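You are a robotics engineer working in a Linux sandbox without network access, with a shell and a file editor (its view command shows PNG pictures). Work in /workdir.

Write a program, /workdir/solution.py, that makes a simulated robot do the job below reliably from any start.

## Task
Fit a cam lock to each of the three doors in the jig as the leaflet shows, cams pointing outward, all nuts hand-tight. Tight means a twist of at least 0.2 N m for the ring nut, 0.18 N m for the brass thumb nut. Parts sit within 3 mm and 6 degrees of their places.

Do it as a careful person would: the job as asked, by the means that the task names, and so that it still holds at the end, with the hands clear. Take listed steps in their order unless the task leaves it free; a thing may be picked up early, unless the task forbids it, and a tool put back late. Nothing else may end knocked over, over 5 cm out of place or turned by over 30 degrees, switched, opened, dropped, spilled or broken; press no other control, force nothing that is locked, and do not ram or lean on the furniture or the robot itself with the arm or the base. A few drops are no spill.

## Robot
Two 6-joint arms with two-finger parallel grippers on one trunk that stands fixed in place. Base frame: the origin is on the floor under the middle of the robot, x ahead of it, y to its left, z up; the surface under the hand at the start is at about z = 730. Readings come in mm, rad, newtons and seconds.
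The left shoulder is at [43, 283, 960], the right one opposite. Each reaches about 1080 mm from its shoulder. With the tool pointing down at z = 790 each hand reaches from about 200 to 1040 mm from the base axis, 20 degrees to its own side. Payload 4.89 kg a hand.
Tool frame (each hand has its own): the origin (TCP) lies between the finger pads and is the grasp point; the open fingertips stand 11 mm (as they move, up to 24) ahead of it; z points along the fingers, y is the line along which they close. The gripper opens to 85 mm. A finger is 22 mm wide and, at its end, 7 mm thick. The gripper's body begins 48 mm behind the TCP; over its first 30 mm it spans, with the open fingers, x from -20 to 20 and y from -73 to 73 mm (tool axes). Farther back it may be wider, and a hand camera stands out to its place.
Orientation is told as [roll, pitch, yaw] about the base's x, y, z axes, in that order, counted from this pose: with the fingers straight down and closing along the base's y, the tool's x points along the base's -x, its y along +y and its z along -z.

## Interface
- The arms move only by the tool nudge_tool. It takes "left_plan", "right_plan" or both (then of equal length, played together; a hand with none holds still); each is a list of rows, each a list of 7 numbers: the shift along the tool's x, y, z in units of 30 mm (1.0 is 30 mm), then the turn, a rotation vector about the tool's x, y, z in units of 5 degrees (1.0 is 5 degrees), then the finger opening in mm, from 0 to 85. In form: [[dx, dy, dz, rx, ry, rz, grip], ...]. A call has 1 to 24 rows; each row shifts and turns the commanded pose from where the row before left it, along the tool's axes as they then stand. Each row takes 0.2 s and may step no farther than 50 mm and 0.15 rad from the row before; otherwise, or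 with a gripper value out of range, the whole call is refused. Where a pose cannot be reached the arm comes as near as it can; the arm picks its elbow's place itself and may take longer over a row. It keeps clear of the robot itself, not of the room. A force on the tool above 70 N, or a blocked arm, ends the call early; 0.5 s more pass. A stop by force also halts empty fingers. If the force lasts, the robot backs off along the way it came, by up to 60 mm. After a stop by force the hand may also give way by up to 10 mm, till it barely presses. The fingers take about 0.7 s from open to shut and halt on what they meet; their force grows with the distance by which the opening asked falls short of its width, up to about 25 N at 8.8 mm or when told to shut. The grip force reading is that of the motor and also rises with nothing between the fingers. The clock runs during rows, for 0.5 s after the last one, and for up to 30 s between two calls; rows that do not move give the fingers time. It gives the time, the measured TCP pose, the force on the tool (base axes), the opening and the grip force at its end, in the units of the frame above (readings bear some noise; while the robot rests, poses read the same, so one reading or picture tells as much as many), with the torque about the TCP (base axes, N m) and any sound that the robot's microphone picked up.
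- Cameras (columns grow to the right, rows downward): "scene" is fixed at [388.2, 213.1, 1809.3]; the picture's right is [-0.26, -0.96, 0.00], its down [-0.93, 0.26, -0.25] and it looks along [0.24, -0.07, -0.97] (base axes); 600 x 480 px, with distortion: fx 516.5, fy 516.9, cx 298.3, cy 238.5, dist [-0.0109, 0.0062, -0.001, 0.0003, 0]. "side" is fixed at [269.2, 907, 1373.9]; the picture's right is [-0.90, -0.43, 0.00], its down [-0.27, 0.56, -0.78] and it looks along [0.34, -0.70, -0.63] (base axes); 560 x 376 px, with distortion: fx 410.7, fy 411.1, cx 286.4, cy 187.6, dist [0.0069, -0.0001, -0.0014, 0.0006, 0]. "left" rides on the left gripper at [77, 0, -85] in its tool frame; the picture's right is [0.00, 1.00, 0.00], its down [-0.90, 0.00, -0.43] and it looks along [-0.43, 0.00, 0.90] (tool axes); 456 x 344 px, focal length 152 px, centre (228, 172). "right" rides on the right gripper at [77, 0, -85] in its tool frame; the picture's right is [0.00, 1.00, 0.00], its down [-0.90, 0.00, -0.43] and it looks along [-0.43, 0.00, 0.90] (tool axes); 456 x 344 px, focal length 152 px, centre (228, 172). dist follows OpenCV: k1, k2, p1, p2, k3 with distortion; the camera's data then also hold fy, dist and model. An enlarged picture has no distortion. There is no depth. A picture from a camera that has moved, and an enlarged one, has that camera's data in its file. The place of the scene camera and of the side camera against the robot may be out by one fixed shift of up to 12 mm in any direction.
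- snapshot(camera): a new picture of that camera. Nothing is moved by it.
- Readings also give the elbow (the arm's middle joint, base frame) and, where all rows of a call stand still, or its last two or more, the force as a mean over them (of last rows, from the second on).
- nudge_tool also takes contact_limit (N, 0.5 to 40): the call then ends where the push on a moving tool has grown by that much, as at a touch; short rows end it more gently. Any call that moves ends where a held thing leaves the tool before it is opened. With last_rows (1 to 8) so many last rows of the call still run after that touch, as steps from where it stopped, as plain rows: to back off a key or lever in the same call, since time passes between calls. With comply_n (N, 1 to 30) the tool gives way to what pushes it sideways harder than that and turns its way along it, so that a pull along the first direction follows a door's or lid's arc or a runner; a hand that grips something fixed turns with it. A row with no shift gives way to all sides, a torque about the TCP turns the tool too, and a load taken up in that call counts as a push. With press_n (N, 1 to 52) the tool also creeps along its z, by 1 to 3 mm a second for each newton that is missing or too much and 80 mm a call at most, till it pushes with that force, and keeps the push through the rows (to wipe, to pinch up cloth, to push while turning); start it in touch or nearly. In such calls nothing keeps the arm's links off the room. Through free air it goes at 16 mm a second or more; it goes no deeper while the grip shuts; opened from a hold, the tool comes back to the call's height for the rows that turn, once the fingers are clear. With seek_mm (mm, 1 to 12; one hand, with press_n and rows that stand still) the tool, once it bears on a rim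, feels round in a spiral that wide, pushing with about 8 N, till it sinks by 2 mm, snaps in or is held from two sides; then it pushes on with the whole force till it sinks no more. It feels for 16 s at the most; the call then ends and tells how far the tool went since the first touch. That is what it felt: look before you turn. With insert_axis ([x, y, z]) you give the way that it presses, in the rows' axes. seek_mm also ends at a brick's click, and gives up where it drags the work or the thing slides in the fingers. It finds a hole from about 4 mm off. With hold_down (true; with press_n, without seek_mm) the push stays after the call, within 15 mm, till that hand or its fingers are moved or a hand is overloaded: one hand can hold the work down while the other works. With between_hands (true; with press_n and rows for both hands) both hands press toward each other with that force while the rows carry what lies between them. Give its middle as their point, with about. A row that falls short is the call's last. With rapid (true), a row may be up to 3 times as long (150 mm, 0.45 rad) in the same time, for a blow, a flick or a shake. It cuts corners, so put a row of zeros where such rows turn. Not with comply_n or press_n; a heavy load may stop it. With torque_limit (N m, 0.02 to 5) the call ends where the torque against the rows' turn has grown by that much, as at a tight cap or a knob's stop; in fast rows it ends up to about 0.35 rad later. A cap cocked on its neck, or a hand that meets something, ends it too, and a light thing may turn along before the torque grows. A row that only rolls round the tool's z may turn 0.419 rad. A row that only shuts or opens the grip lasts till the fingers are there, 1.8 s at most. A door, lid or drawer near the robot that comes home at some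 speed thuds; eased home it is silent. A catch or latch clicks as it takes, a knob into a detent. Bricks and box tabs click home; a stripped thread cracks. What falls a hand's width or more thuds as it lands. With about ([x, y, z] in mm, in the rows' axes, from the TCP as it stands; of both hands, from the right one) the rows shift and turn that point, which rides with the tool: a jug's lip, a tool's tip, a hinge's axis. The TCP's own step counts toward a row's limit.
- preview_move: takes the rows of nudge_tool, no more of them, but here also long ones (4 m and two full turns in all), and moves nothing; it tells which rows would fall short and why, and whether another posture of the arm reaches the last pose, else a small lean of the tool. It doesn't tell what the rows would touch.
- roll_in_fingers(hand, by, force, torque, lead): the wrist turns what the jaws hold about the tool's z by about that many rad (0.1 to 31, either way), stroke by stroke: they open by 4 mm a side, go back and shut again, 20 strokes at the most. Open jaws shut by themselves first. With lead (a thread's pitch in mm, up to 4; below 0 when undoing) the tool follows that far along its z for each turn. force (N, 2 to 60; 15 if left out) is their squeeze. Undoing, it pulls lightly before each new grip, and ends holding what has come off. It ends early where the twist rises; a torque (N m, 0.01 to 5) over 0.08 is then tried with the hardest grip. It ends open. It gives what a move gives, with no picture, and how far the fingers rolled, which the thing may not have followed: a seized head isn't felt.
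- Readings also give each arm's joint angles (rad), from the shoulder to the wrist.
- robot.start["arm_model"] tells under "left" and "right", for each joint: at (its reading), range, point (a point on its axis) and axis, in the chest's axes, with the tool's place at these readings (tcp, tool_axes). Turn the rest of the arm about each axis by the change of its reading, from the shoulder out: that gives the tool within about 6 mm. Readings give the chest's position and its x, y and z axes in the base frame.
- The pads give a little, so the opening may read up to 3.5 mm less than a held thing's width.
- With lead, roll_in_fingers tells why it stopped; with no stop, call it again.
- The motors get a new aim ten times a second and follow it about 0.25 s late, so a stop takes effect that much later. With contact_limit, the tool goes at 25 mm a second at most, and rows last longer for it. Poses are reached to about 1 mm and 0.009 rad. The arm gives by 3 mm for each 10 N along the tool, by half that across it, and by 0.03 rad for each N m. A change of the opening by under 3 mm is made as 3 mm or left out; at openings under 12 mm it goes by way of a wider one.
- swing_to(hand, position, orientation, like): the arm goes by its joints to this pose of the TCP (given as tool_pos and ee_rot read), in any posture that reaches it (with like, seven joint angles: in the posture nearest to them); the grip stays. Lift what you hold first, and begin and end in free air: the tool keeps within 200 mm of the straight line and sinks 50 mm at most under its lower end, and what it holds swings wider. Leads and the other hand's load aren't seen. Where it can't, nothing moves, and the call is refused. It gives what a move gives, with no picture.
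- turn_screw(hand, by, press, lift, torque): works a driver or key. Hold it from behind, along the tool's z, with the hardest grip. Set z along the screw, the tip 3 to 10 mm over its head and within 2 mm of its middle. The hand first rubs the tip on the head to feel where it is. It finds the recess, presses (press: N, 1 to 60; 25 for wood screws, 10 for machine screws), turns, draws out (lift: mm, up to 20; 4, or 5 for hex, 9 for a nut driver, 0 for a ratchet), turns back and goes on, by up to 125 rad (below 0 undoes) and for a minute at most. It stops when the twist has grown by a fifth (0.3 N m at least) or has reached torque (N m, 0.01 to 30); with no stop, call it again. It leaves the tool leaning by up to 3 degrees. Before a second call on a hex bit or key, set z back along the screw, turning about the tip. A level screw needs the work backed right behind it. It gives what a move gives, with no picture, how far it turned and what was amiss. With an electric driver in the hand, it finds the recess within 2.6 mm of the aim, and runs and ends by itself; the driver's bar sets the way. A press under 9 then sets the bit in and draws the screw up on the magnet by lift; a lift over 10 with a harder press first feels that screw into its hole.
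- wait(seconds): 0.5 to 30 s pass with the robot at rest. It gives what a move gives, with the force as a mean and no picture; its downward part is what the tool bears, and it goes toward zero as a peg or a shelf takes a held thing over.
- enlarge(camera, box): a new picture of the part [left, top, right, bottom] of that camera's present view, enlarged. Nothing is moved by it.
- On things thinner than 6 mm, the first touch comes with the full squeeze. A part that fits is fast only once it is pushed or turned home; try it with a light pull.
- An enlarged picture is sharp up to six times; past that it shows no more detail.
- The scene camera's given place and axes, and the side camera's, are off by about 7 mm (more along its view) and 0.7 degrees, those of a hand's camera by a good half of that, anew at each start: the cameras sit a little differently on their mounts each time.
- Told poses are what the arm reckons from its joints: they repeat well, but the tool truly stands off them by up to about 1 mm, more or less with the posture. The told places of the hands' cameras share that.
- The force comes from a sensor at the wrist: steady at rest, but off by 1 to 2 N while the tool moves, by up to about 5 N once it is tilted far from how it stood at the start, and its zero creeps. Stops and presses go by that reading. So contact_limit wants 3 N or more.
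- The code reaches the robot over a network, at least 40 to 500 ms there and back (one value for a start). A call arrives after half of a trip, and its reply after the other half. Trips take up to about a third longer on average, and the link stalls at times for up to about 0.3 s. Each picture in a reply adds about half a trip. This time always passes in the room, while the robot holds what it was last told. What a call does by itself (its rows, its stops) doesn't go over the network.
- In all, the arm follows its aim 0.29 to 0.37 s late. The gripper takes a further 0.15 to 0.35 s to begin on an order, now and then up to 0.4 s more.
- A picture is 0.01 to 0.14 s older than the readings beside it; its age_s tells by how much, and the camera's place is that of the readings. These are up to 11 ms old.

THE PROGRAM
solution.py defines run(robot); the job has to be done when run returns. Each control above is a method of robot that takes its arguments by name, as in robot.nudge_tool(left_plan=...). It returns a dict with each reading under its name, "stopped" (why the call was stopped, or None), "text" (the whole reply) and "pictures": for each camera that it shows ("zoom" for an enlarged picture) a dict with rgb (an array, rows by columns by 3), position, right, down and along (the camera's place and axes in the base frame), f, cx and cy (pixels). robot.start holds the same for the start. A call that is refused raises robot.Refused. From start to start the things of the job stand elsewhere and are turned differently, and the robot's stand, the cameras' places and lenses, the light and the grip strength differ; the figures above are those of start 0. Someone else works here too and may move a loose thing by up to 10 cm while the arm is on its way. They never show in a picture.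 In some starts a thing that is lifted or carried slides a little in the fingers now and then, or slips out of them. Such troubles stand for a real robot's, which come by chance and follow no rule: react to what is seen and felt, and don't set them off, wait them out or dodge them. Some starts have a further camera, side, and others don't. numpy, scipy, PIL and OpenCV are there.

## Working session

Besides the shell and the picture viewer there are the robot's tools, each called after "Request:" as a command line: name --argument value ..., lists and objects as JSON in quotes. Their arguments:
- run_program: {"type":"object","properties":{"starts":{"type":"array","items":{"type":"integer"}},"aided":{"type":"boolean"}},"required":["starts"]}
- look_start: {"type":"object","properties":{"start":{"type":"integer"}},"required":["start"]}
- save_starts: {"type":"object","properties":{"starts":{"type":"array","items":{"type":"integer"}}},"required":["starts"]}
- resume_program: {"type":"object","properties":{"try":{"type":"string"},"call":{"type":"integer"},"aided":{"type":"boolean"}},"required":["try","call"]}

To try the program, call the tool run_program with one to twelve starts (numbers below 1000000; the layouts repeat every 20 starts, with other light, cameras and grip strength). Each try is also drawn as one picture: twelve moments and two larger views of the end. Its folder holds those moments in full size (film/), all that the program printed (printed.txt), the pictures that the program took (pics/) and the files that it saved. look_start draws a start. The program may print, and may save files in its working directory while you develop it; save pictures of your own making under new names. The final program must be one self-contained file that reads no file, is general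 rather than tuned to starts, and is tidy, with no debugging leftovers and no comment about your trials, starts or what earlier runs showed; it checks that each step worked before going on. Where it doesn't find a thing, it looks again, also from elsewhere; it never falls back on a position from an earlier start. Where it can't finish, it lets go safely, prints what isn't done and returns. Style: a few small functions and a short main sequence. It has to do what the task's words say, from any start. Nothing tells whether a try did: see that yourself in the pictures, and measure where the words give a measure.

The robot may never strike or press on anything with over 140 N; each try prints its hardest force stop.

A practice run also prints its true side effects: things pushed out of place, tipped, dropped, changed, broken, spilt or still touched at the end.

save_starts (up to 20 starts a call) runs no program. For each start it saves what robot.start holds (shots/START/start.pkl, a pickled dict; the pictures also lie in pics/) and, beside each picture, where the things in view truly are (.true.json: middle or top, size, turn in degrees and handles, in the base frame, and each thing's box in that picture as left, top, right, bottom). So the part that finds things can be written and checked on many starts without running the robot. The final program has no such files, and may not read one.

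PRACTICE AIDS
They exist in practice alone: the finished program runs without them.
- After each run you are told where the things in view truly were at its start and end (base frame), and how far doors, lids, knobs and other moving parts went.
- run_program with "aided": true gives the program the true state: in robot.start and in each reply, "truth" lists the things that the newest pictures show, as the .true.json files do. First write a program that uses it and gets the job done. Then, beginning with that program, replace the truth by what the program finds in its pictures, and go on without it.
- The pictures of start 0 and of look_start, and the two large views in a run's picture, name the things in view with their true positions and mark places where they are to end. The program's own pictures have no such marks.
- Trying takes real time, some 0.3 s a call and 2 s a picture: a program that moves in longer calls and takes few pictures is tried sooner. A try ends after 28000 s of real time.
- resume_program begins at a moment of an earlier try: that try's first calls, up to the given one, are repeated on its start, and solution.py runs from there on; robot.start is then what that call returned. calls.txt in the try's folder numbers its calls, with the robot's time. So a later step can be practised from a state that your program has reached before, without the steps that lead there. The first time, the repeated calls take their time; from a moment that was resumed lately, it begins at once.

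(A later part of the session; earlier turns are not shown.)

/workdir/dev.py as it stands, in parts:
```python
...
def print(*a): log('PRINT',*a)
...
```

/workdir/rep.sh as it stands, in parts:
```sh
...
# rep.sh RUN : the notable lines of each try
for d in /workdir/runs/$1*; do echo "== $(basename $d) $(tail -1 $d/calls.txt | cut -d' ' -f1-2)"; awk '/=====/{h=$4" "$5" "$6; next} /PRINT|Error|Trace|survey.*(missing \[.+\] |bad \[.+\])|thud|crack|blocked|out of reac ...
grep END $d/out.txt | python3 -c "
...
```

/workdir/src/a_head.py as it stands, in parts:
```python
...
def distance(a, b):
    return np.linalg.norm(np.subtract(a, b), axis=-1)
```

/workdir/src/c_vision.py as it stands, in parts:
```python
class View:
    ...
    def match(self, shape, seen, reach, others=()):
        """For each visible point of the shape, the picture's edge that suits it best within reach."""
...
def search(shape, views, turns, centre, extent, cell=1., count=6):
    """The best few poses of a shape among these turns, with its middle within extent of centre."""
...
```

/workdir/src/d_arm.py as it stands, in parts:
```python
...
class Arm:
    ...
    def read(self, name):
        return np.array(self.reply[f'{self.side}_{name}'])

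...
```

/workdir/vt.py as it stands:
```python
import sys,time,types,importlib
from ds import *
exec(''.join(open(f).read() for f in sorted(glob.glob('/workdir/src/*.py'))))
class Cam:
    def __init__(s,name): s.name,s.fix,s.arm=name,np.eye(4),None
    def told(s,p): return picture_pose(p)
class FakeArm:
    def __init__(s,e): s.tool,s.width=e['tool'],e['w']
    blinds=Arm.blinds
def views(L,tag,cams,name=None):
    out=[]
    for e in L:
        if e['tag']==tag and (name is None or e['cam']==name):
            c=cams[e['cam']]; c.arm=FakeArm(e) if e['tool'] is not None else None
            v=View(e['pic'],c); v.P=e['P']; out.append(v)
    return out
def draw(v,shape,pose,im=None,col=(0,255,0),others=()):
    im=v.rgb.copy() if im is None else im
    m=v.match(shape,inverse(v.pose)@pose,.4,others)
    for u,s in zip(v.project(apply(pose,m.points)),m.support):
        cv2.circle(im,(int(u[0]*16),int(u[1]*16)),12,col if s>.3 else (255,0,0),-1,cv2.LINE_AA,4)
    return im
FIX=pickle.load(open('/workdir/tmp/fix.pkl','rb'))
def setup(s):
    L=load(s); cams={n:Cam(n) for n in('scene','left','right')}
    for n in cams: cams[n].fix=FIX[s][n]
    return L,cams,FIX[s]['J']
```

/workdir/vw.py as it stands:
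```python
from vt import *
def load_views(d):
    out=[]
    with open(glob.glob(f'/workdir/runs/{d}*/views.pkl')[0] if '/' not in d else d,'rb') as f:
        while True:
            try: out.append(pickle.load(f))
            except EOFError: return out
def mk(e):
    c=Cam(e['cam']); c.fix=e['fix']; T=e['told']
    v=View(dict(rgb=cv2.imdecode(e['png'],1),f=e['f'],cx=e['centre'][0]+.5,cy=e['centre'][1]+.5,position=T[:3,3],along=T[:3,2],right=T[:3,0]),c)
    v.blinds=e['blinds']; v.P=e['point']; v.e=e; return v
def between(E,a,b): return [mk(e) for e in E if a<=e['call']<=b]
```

```bash
cd /workdir && cat > t31.py <<'E'
from vw import *
E=load_views('026_start113')
for e in E[-12:]: print(e['call'],[(t['centre'],t['tilt']) for t in e['truth'] if 'ring' in t['name'] and t['centre'][1]>20])
E
OMP_NUM_THREADS=1 python3 t31.py | tail -5; for s in 110 112 114 116 124 123 119; do echo "== $s"; grep -E "PRINT|out of reach|blocked" runs/023_start$s/out.txt | grep -v "not where it was seen" | cut -c1-150 | sed 's/PRINT //; s/Trying again: //' | head -14; done
```

```text
638 [([673.0, 293.0, 829.0], 179)]
640 [([566.0, 375.0, 829.0], 179)]
642 [([602.0, 313.0, 802.0], 179)]
689 [([602.0, 312.0, 765.0], 180)]
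697 [([602.0, 312.0, 765.0], 180)]
== 110
557 775 the right arm was stopped in row 4 (right hand): the held thing left the tool.
806 1079 the fingers did not close on the lock barrel.
1055 1403 the right arm was stopped in row 4 (right hand): the held thing left the tool.
1298 1727 there is no way to grip the lock barrel.
1612 2175 there is no way to grip the lock barrel.
1856 2508 there is no way to grip the lock barrel.
2101 2819 there is no way to grip the lock barrel.
2340 3121 there is no way to grip the lock barrel.
2580 3404 there is no way to grip the lock barrel.
2821 3709 there is no way to grip the lock barrel.
3065 4033 there is no way to grip the lock barrel.
3305 4344 there is no way to grip the lock barrel.
3547 4637 there is no way to grip the lock barrel.
3790 4961 there is no way to grip the lock barrel.
== 112
1381 2312 the left arm was stopped in row 6 (left hand): the held thing left the tool.
1626 2708 the left arm was stopped in row 6 (left hand): the held thing left the tool.
2392 4026 cannot get a look.
2453 4102 cannot get a look.
2514 4174 cannot get a look.
2575 4245 cannot get a look.
2702 4408 cannot get a look.
2763 4482 cannot get a look.
2824 4554 cannot get a look.
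2885 4628 cannot get a look.
2946 4700 cannot get a look.
3007 4774 Stopped: cannot get a look. Not done: ring nut 3, cam 1, cam 2, cam 3, thumb nut 1, thumb nut 2, thumb nut 3
== 114
1164 1736 no lock barrel was found.
1535 2306 no lock barrel was found.
1767 2663 no lock barrel was found.
2002 3030 no lock barrel was found.
2235 3377 no lock barrel was found.
2467 3739 no lock barrel was found.
2704 4107 no lock barrel was found.
2940 4477 no lock barrel was found.
3175 4830 no lock barrel was found.
3409 5181 no lock barrel was found.
3644 5568 Stopped: no lock barrel was found. Not done: lock barrel 3, door 1, door 2, door 3, ring nut 1, ring nut 2, ring nut 3, cam 1, cam 2, 
== 116
889 1204   > nudge_tool {} ['left hand out of reach, approached as far as the arm can: row 2 (row 2: joint 3 at its end (1 is at the shoulder); short 
1857 2529 cannot get a look.
1926 2612 cannot get a look.
1987 2676 cannot get a look.
2048 2736 cannot get a look.
2109 2798 cannot get a look.
2278 3021 cannot get a look.
3050 4170 cannot get a look.
3259 4438 cannot get a look.
3469 4711 cannot get a look.
3666 4968 cannot get a look.
3861 5216 cannot get a look.
4064 5480 cannot get a look.
4267 5742 cannot get a look.
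== 124
1572 2262 no lock barrel was found.
2054 2995 no lock barrel was found.
2294 3366 no lock barrel was found.
2534 3749 no lock barrel was found.
2776 4134 Stopped: no lock barrel was found. Not done: lock barrel 3, door 1, door 2, door 3, ring nut 1, ring nut 2, ring nut 3, cam 1, cam 2, 
== 123
2791 4033 the ring nut is no longer where it was.
2988 4353 the ring nut is no longer where it was.
3764 5729 All three locks are fitted.
== 119
81 145 the left arm was stopped in row 9 (left hand): the held thing left the tool.
263 431 the lock barrel is not on its seat.
562 963 the right arm was stopped in row 7 (right hand): the held thing left the tool.
596 1013 the right arm was stopped in row 22 (right hand): the held thing left the tool.
893 1389 the cam has slid in the fingers.
1159 1888 the left arm was stopped in row 8 (left hand): the held thing left the tool.
1254 2080 All three locks are fitted.
```

```bash
cd /workdir && awk '($1>=540 && $1<=560) || ($1>=790 && $1<=808) || ($1>=1042 && $1<=1056) || ($1>=1292 && $1<=1299)|| ($1>=1535 && $1<=1613)' runs/023_start110/out.txt | grep -v survey | uniq | cut -c1-170
```

```text
541 743 locate lock barrel [681.1 160.  768.7] t0.4 y85.7 | true d[-0.1  0.  -0.7] y87.0 t0 [0.35]
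542 743 DONE lock barrel 0 barrel z768 y-3
542 743 STATE done
542 743 ===== lock barrel 1 None
548 752 locate lock barrel [ 754.6 -101.   750.9] t54.7 y72.2 | true d[-0.6 -0.   0.1] y-105.0 t54 [0.26]
548 752 plan right None
548 752 plan left None
548 752 plan right open 28 lean 96 slant 41 roll 87 tip [ 2.9  0.5 17.9]
556 772 picked [ 755.1 -119.9  763.9] F[-1.  -1.3  1. ] T[ 0.05 -0.16 -0.09] w17.9/21
557 775   > nudge_tool {} ['stopped in row 4 (right hand): the held thing left the tool; the commanded pose is now the measured one']
557 775 PRINT Trying again: the right arm was stopped in row 4 (right hand): the held thing left the tool.
790 1049 ===== lock barrel 1 None
797 1062 locate lock barrel [ 752.8 -142.8  745.4] t98.8 y143.4 | true d[-0.8 -0.2  0.6] y33.0 t98 [0.3]
797 1062 locate cam [ 746.4 -168.1  748.7] t2.4 y-89.4 | true d[-0.4  0.1  0.3] y-90.0 t0 [0.39]
797 1062 plan right None
797 1062 plan left None
797 1062 plan right open 28 lean 114 slant 24 roll -25 tip [ 0.  -0.  15.8]
806 1079 PRINT Trying again: the fingers did not close on the lock barrel.
1042 1376 ===== lock barrel 1 None
1049 1389 locate lock barrel [ 752.7 -142.8  746.2] t98.0 y-37.6 | true d[-0.7 -0.2 -0.2] y34.0 t98 [0.29]
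1049 1389 locate cam [ 746.6 -168.3  748.4] t1.7 y-89.0 | true d[-0.6  0.3  0.6] y-89.0 t0 [0.39]
1049 1389 plan right None
1049 1389 plan left None
1049 1389 plan right open 28 lean 108 slant 24 roll -30 tip [-0.   0.  16.5]
1054 1401 picked [ 751.4 -129.4  769.4] F[0.  0.6 1.7] T[-0.06  0.03  0.01] w17.7/21
1055 1403   > nudge_tool {} ['stopped in row 4 (right hand): the held thing left the tool; the commanded pose is now the measured one']
1055 1403 PRINT Trying again: the right arm was stopped in row 4 (right hand): the held thing left the tool.
1292 1718 ===== lock barrel 1 None
1298 1727 locate lock barrel [ 740.5 -114.8  738.5] t98.7 y124.9 | true d[-0.5 -1.2  0.5] y-56.0 t98 [0.26]
1298 1727 plan left None
1298 1727 plan right None
1298 1727 plan left None
1298 1727 plan right None
1298 1727 PRINT Trying again: there is no way to grip the lock barrel.
1535 2040 ===== lock barrel 1 None
1542 2054 locate lock barrel [832.9 -92.3 735.5] t99.3 y1.8 | true d[1.1 0.3 3.5] y172.0 t98 [0.23]
1542 2054 plan right None
1542 2054 plan left None
1542 2054 plan right open 23 lean 96 slant 6 roll -79 tip [ 0.5  2.9 17.9]
1550 2070 picked [831.4 -95.5 757.6] F[-0.6  0.4  0.9] T[-0.11 -0.03  0.01] w17.2/21
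1552 2078   > nudge_tool {'contact_limit': 4} ['stopped in row 13 (right hand): CONTACT']
1554 2081 put down lock barrel [580.5 -58.3 736.1] t97.7 y-1.6 | true d[-0.5  0.3  2.9] y171.0 t98
1560 2088 locate lock barrel [579.7 -57.9 738.1] t97.5 y-9.9 | true d[ 0.3 -0.1  0.9] y171.0 t98 [0.34]
1560 2088 plan right open 28 lean 66 slant 32 roll 127 tip [ 0.7  0.6 17.9]
1568 2104 picked [579.9 -48.6 759.3] F[-0.9  0.8  0.1] T[-0.14 -0.01  0.07] w17.7/21
1571 2116   > nudge_tool {'contact_limit': 4} ['stopped in row 10 (right hand): CONTACT']
1573 2119 put down lock barrel [580.4 -40.6 753. ] t0.3 y-119.8 | true d[-0.4  0.6 -1. ] y52.0 t0
1579 2127 locate lock barrel [579.9 -39.5 752.4] t1.1 y50.2 | true d[ 0.1 -0.5 -0.4] y52.0 t0 [0.36]
1579 2127 plan right open 28 lean 0 slant 1 roll 64 tip [0. 0. 7.]
1585 2139 picked [579.9 -39.3 761.9] F[-0.6  0.   1.7] T[-0.02 -0.08  0.01] w16.1/21
1589 2143 seat [-0.1  -0.51  0.06] y0.3 [-0.1  -0.51  0.06] y0.3 []
1591 2145 hold [-0.11  0.5   0.  ] [ 0.03 -0.22  0.  ] [0.44, 0.45] w 16.1
1597 2160   > nudge_tool {'contact_limit': 4} ['stopped in row 15 (right hand): CONTACT']
1597 2160 mounted, gap 0.77 [680.2  59.5 778. ] F[-1.4  0.3  2. ] T[-0.07 -0.17  0.  ] w16.1/21
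1605 2169 locate lock barrel [679.9  59.6 768.6] t0.5 y91.2 | true d[ 0.1  0.4 -0.6] y91.0 t0 [0.41]
1606 2169 DONE lock barrel 1 barrel z768 y1
1606 2169 STATE done
1606 2169 ===== lock barrel 2 None
1612 2175 locate lock barrel [ 740.  -115.7  738.3] t97.0 y124.4 | true d[-0.  -0.3  0.7] y-56.0 t98 [0.29]
1612 2175 plan right None
1612 2175 plan left None
1612 2175 plan right None
1612 2175 plan left None
1612 2175 PRINT Trying again: there is no way to grip the lock barrel.
```

```bash
cd /workdir && cat > t32.py <<'E'
from vw import *
E=load_views('023_start110')
V=between(E,543,548)[-3:]+between(E,791,797)[-3:]+between(E,1606,1612)[-3:]
ims=[cv2.resize(v.rgb,(400,302)) for v in V]
cv2.imwrite('tmp/a.png',np.vstack([np.hstack(ims[i:i+3]) for i in (0,3,6)])[...,::-1])
for t in V[-1].e['truth']:
    if distance(t['centre'][:2],[740,-115])<100: print(t)
E
OMP_NUM_THREADS=1 python3 t32.py; grep "^1535 .*survey" runs/023_start110/out.txt | cut -c1-900
```

```text
{'name': 'lock barrel', 'centre': [740.0, -116.0, 739.0], 'size': [23.0, 23.0, 44.0], 'yaw': -56.0, 'tilt': 98, 'foot_top_z': [722.0, 756.0]}
{'name': 'lock cam', 'centre': [746.0, -168.0, 749.0], 'size': [20.0, 48.0, 8.0], 'yaw': -89.0, 'tilt': 0, 'foot_top_z': [745.0, 753.0]}
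{'name': 'ring nut', 'centre': [687.0, -149.0, 742.0], 'size': [26.0, 30.0, 9.0], 'yaw': 35.0, 'tilt': 0, 'foot_top_z': [738.0, 747.0]}
1535 2040 survey 12 missing ['cam'] bad ['ring nut [ 735.6 -228.   753.5] t92.5 y-4.0 | true d[-48.6   6.  -11.5] y-178.0 t0', 'ring nut [ 736.4 -289.5  753.4] t89.6 y-0.2 | true d[ 62.6 -45.5 -13.4] y-7.0 t26']
```

View /workdir/tmp/a.png

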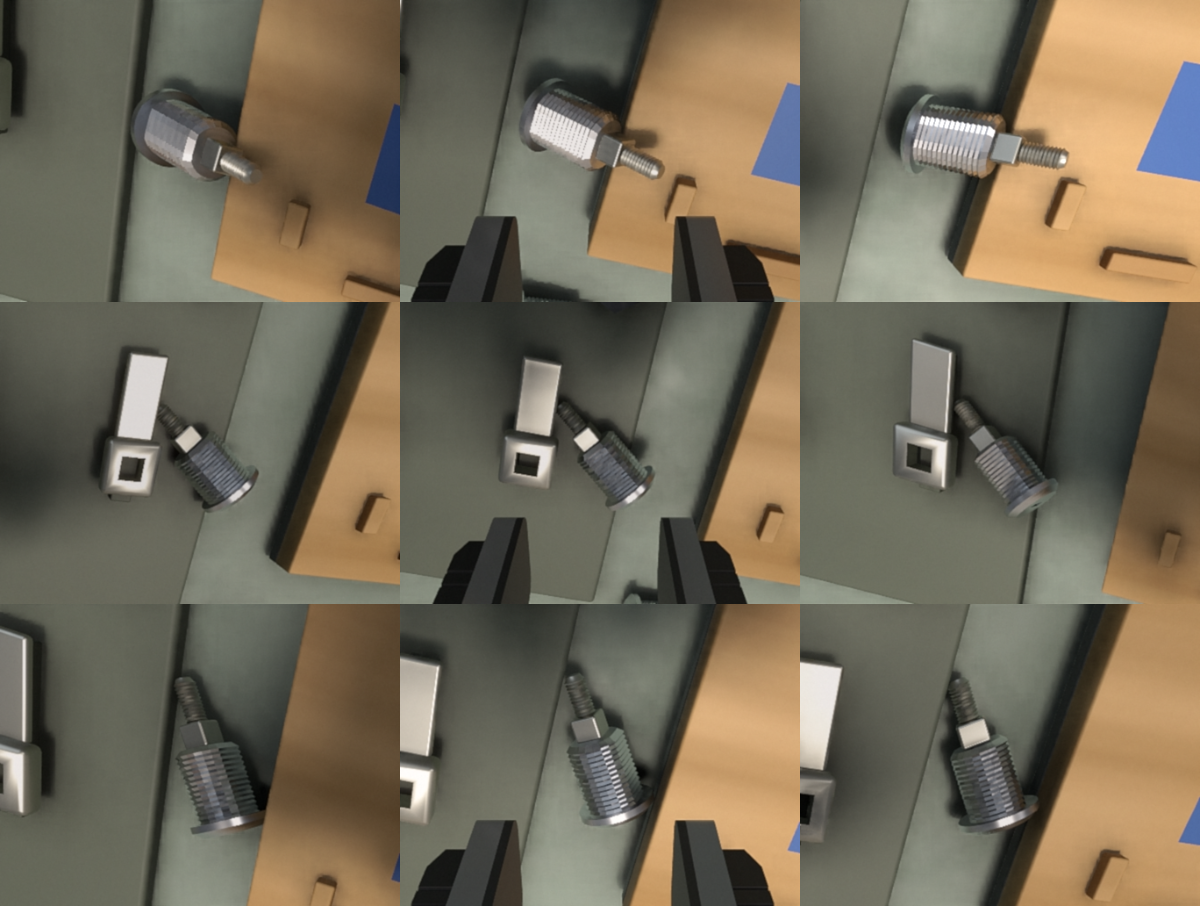

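```bash
cd /workdir && cat > t33.py <<'E'
import re,glob,collections,numpy as np
R=[]
for f in sorted(glob.glob('runs/0[12]*/out.txt')):
    L=open(f).read().split('\n'); kind=None
    for i,l in enumerate(L):
        m=re.match(r'\d+ \d+ ===== (\w+)',l)
        if m: kind=m.group(1)
        m=re.match(r'\d+ \d+ plan \w+ open (\d+) lean (\d+) slant (\d+) roll \S+ tip \[(.*)\]',l)
        if m and kind:
            tip=[float(x) for x in m.group(4).split()]; out='?'; w=''
            for k in L[i+1:i+14]:
                if ' picked ' in k: w=k.split(' w')[-1]
                if 'left the tool' in k: out='SLIP'+re.search(r'row (\d+)',k).group(1); break
                if 'PRINT' in k: out='FAIL '+k.split('again: ')[-1][:28]; break
                if ' put down' in k or ' mounted' in k: out='ok'; break
            R.append((kind,int(m.group(2)),int(m.group(3)),int(m.group(1)),tip,w,out,f[5:17]))
C=collections.defaultdict(collections.Counter)
for r in R:
    key=(r[0],'lean0' if r[1]==0 else 'lean<50' if r[1]<50 else 'lean>50 beyond%.0f'%np.hypot(*r[4][:2]) if r[0]=='lock' else 'lean>50')
    C[key][r[6][:4]]+=1
for k in sorted(C): print(k,dict(C[k]))
for r in R:
    if r[6][:4]=='FAIL' or (r[6][:4]=='SLIP' and r[1]): print(r)
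E
python3 t33.py
```

```text
('cam', 'lean0') {'FAIL': 2, 'ok': 27, 'SLIP': 2}
('cam', 'lean<50') {'SLIP': 1}
('door', 'lean0') {'ok': 47, 'SLIP': 3}
('door', 'lean<50') {'ok': 2}
('lock', 'lean0') {'ok': 65, 'FAIL': 2, 'SLIP': 3}
('lock', 'lean<50') {'ok': 1}
('lock', 'lean>50 beyond0') {'FAIL': 5, 'ok': 6, 'SLIP': 1}
('lock', 'lean>50 beyond1') {'ok': 10, 'FAIL': 2}
('lock', 'lean>50 beyond2') {'FAIL': 1, 'ok': 11}
('lock', 'lean>50 beyond3') {'ok': 71, 'FAIL': 2, 'SLIP': 6}
('ring', 'lean0') {'ok': 37, '?': 14, 'SLIP': 3, 'FAIL': 1}
('ring', 'lean<50') {'ok': 4}
('ring', 'lean>50') {'FAIL': 1}
('thumb', 'lean0') {'ok': 31, 'SLIP': 3, 'FAIL': 1, '?': 4}
('thumb', 'lean<50') {'ok': 4}
('lock', 108, 20, 28, [-0.0, 0.0, 16.5], '', 'FAIL cannot get a look.', '015_start67/')
('lock', 102, 20, 28, [-0.0, -1.0, 17.3], '', 'FAIL cannot get a look.', '015_start67/')
('lock', 108, 20, 28, [-0.0, 0.0, 16.5], '', 'FAIL cannot get a look.', '015_start67/')
('lock', 114, 17, 28, [0.7, -2.6, 17.0], '', 'FAIL cannot get a look.', '015_start67/')
('lock', 114, 18, 28, [0.5, -1.8, 16.6], '', 'FAIL cannot get a look.', '015_start67/')
('lock', 114, 18, 28, [0.7, -2.6, 17.0], '', 'FAIL cannot get a look.', '015_start67/')
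('lock', 102, 21, 28, [0.0, 0.0, 17.1], '', 'FAIL cannot get a look.', '015_start67/')
('lock', 108, 19, 28, [-0.0, -1.0, 16.8], '', 'FAIL cannot get a look.', '015_start67/')
('cam', 0, 1, 32, [0.0, 0.0, 0.5], '20.0/29', 'FAIL the cam does not go home.', '021_start66/')
('lock', 0, 0, 28, [0.0, 0.0, 7.0], '', 'FAIL the lock barrel is no longer', '022_start101')
('lock', 96, 2, 28, [-2.3, -1.9, 17.9], '17.2/41', 'SLIP5', '022_start102')
('lock', 66, 31, 28, [0.0, 0.0, 18.3], '16.4/24', 'FAIL the left arm did not get the', '022_start103')
('lock', 96, 5, 28, [1.0, -2.8, 17.9], '17.2/37', 'SLIP5', '022_start107')
('lock', 0, 0, 23, [0.0, 0.0, 7.0], '', 'FAIL the lock barrel is no longer', '022_start107')
('cam', 24, 35, 27, [-0.0, -6.4, 10.6], '', 'SLIP3', '022_start107')
('lock', 96, 6, 28, [-0.5, -2.9, 17.9], '16.8/21', 'SLIP4', '022_start109')
('lock', 96, 6, 28, [-0.5, -2.9, 17.9], '16.8/21', 'SLIP6', '022_start109')
('lock', 96, 41, 28, [2.9, 0.5, 17.9], '17.9/21', 'SLIP4', '023_start110')
('lock', 114, 24, 28, [0.0, -0.0, 15.8], '', 'FAIL the fingers did not close on', '023_start110')
('lock', 108, 24, 28, [-0.0, 0.0, 16.5], '17.7/21', 'SLIP4', '023_start110')
('lock', 96, 4, 28, [3.0, -0.0, 17.9], '17.9/43', 'SLIP6', '023_start118')
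('thumb', 0, 0, 38, [0.0, 0.0, 2.5], '24.4/43', 'FAIL the thumb nut has slid in th', '023_start118')
('cam', 0, 4, 32, [0.0, 0.0, 0.5], '20.0/36', 'FAIL the cam has slid in the fing', '023_start119')
('ring', 0, 1, 38, [0.0, 0.0, 3.0], '', 'FAIL the ring nut is no longer wh', '023_start123')
('ring', 78, 3, 38, [0.0, 1.0, 13.2], '', 'FAIL the ring nut is no longer wh', '023_start123')
```

```bash
cd /workdir && awk '($1>=225 && $1<=330)' runs/023_start119/out.txt | uniq | cut -c1-170; echo; awk '($1>=885 && $1<=945)' runs/023_start119/out.txt | uniq | cut -c1-170; grep -B6 -A1 "did not get the" runs/022_start103/out.txt | cut -c1-200
```

```text
227 374   > nudge_tool {'contact_limit': 4} ['stopped in row 11 (right hand): CONTACT']
229 378 put down lock barrel [ 539.6 -259.9  752.1] t0.3 y179.6 | true d[ 0.4 -0.1 -0.1] y179.0 t0
235 385 locate lock barrel [ 539.5 -260.2  751.7] t0.4 y3.7 | true d[0.5 0.2 0.3] y179.0 t0 [0.41]
235 385 plan right open 28 lean 0 slant 0 roll 90 tip [0. 0. 7.]
243 400 picked [ 539.7 -260.   761.6] F[1.  0.5 0.7] T[-0.05  0.09  0.02] w15.9/36
247 406 seat [ 0.15  0.02 -0.44] y-0.1 [ 0.15  0.02 -0.44] y-0.1 []
249 408 hold [ 0.3  -0.24  0.14] [-0.03  0.23  0.  ] [0.41, 0.42] w 15.9
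255 422   > nudge_tool {'contact_limit': 4} ['stopped in row 14 (right hand): CONTACT']
255 422 mounted, gap 0.85 [682.3  60.4 778.6] F[-0.1  0.5  0.3] T[-0.06  0.05  0.02] w15.9/35
263 431 locate lock barrel [681.   60.3 767.6] t4.6 y87.3 | true d[ 1.  -0.3  0.4] y-93.0 t0 [0.3]
263 431 PRINT Trying again: the lock barrel is not on its seat.
271 440 locate lock barrel [681.6  60.2 767.6] t0.1 y88.2 | true d[ 0.4 -0.2  0.4] y-93.0 t0 [0.51]
271 440 ===== lock barrel 2 begun
279 449 locate lock barrel [681.5  60.1 767.9] t0.1 y87.3 | true d[ 0.5 -0.1  0.1] y-93.0 t0 [0.48]
280 449 DONE lock barrel 2 barrel z768 y-3
280 449 STATE done
280 449 ===== door 0 None
287 462 locate door [700.7 479.1 750.4] t0.1 y-86.7 | true d[ 0.3 -0.1  1.6] y-87.0 t0 [0.67]
287 462 plan left open 70 lean 0 slant 0 roll 14 tip [0. 0. 4.]
292 470 picked [701.  478.9 768.8] F[ 0.7 -0.2  0.4] T[0.02 0.08 0.02] w58.0/36
296 475 seat [ 0.25 -0.6   0.  ] y0.0 [-0.4   0.02  0.65] y0.1 [0.42]
298 477 hold [-0.18  0.16  0.27] [-0.   -0.1   0.02] [0.48, 0.56] w 58.0
304 491   > nudge_tool {'contact_limit': 4} ['stopped in row 12 (left hand): CONTACT']
304 491 mounted, gap -0.11 [716.7 259.9 772.7] F[ 0.8 -0.3  1.7] T[0.05 0.04 0.01] w58.0/36
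312 500 locate door [716.6 259.5 754.6] t0.1 y-89.6 | true d[0.4 0.5 1.4] y-90.0 t0 [0.55]
313 500 DONE door 0 door z756 y0 barrel z768 y0
313 500 STATE done
313 500 ===== door 1 None
319 506 locate door [705.9 391.2 750.5] t0.1 y-86.7 | true d[ 0.1 -0.2  1.5] y-87.0 t0 [0.64]
319 506 plan left open 70 lean 0 slant 0 roll 6 tip [0. 0. 3.]
327 519 picked [705.5 391.6 768. ] F[0.5 1.1 1.6] T[-0.15  0.12  0.01] w58.0/35

887 1381 picked [ 766.6 -196.1  768.2] F[0.4 0.9 0.2] T[-0.17  0.06  0.06] w20.0/36
891 1386 seat [0.43 0.05 0.  ] y0.4 [0.43 0.05 0.  ] y0.4 [0.53]
893 1389 PRINT Trying again: the cam has slid in the fingers.
895 1396   > nudge_tool {'contact_limit': 4} ['stopped in row 11 (right hand): CONTACT']
897 1399 put down cam [566.6 157.8 733.6] t0.1 y-79.9 | true d[-0.6  0.2  0.4] y-80.0 t0
903 1405 locate cam NONE [0.17]
920 1410 survey 5 missing [] bad []
920 1410 ===== cam 1 None
926 1425 locate cam [565.8 157.9 733.7] t1.5 y-79.8 | true d[0.2 0.1 0.3] y-80.0 t0 [0.58]
926 1425 plan left open 32 lean 0 slant 2 roll -24 tip [0.  0.  1.5]
931 1435 picked [578.8 159.7 756.2] F[1.  0.1 0.5] T[-0.01  0.16 -0.01] w20.0/36
935 1439 seat [0.48 0.34 0.  ] y0.6 [0.48 0.34 0.  ] y0.6 [0.62]
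937 1441 hold [-0.04  0.1   0.08] [0.   0.17 0.  ] [0.53, 0.54] w 20.0
942 1452   > nudge_tool {'contact_limit': 4} ['stopped in row 21 (left hand): CONTACT']
942 1452 mounted, gap 0.47 [680.6 160.1 797.4] F[-0.3 -0.9  1. ] T[ 0.12 -0.05  0.  ] w20.0/36
158 280 put down lock barrel [ 572.9 -260.2  740. ] t98.1 y-20.0 | true d[ 1.1 -0.8 -1. ] y161.0 t98
165 290 locate lock barrel [ 574.2 -260.5  739. ] t96.0 y-20.6 | true d[-0.2 -0.5 -0. ] y161.0 t98 [0.31]
165 290 plan left open 28 lean 66 slant 31 roll -125 tip [ 0.   0.  18.3]
173 304 picked [ 568.6 -267.2  761.8] F[ 0.1 -2.4  3.1] T[0.22 0.05 0.17] w16.4/24
174 310   > nudge_tool {} ['left hand out of reach, approached as far as the arm can: row 18 (row 18: the arm would meet the other arm; short by 1.0 mm and 0.105 rad)']
175 310   > nudge_tool {} ['left hand out of reach, approached as far as the arm can: row 1 (row 1: the arm would meet the other arm; short by 1.0 mm and 0.14 rad)']
175 310 PRINT Trying again: the left arm did not get there: out of reach.
176 312   > nudge_tool {} ['left hand out of reach, approached as far as the arm can: row 1 (row 1: the arm would meet the other arm; short by 3.0 mm and 0.14 rad)']
176 312 PRINT Trying again: the left arm did not get there: out of reach.
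177 314   > nudge_tool {} ['left hand out of reach, approached as far as the arm can: row 1 (row 1: the arm would meet the other arm; short by 3.0 mm and 0.14 rad)']
177 314 PRINT Trying again: the left arm did not get there: out of reach.
178 316   > nudge_tool {} ['left hand out of reach, approached as far as the arm can: row 1 (row 1: the arm would meet the other arm; short by 3.0 mm and 0.14 rad)']
178 316 PRINT Trying again: the left arm did not get there: out of reach.
179 318   > nudge_tool {} ['left hand out of reach, approached as far as the arm can: row 1 (row 1: the arm would meet the other arm; short by 3.0 mm and 0.14 rad)']
179 318 PRINT Trying again: the left arm did not get there: out of reach.
180 320   > nudge_tool {} ['left hand out of reach, approached as far as the arm can: row 1 (row 1: the arm would meet the other arm; short by 3.0 mm and 0.14 rad)']
180 320 PRINT Trying again: the left arm did not get there: out of reach.
181 322   > nudge_tool {} ['left hand out of reach, approached as far as the arm can: row 1 (row 1: the arm would meet the other arm; short by 3.0 mm and 0.14 rad)']
181 322 PRINT Trying again: the left arm did not get there: out of reach.
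182 324   > nudge_tool {} ['left hand out of reach, approached as far as the arm can: row 1 (row 1: the arm would meet the other arm; short by 3.0 mm and 0.14 rad)']
182 324 PRINT Trying again: the left arm did not get there: out of reach.
182 324 PRINT Stopped: the lock barrel of door 3 could not be fitted. Not done: lock barrel 3, door 1, door 2, door 3, ring nut 1, ring nut 2, ring nut 3, cam 1, cam 2, cam 3, thumb nut 1, thumb nut 2
```

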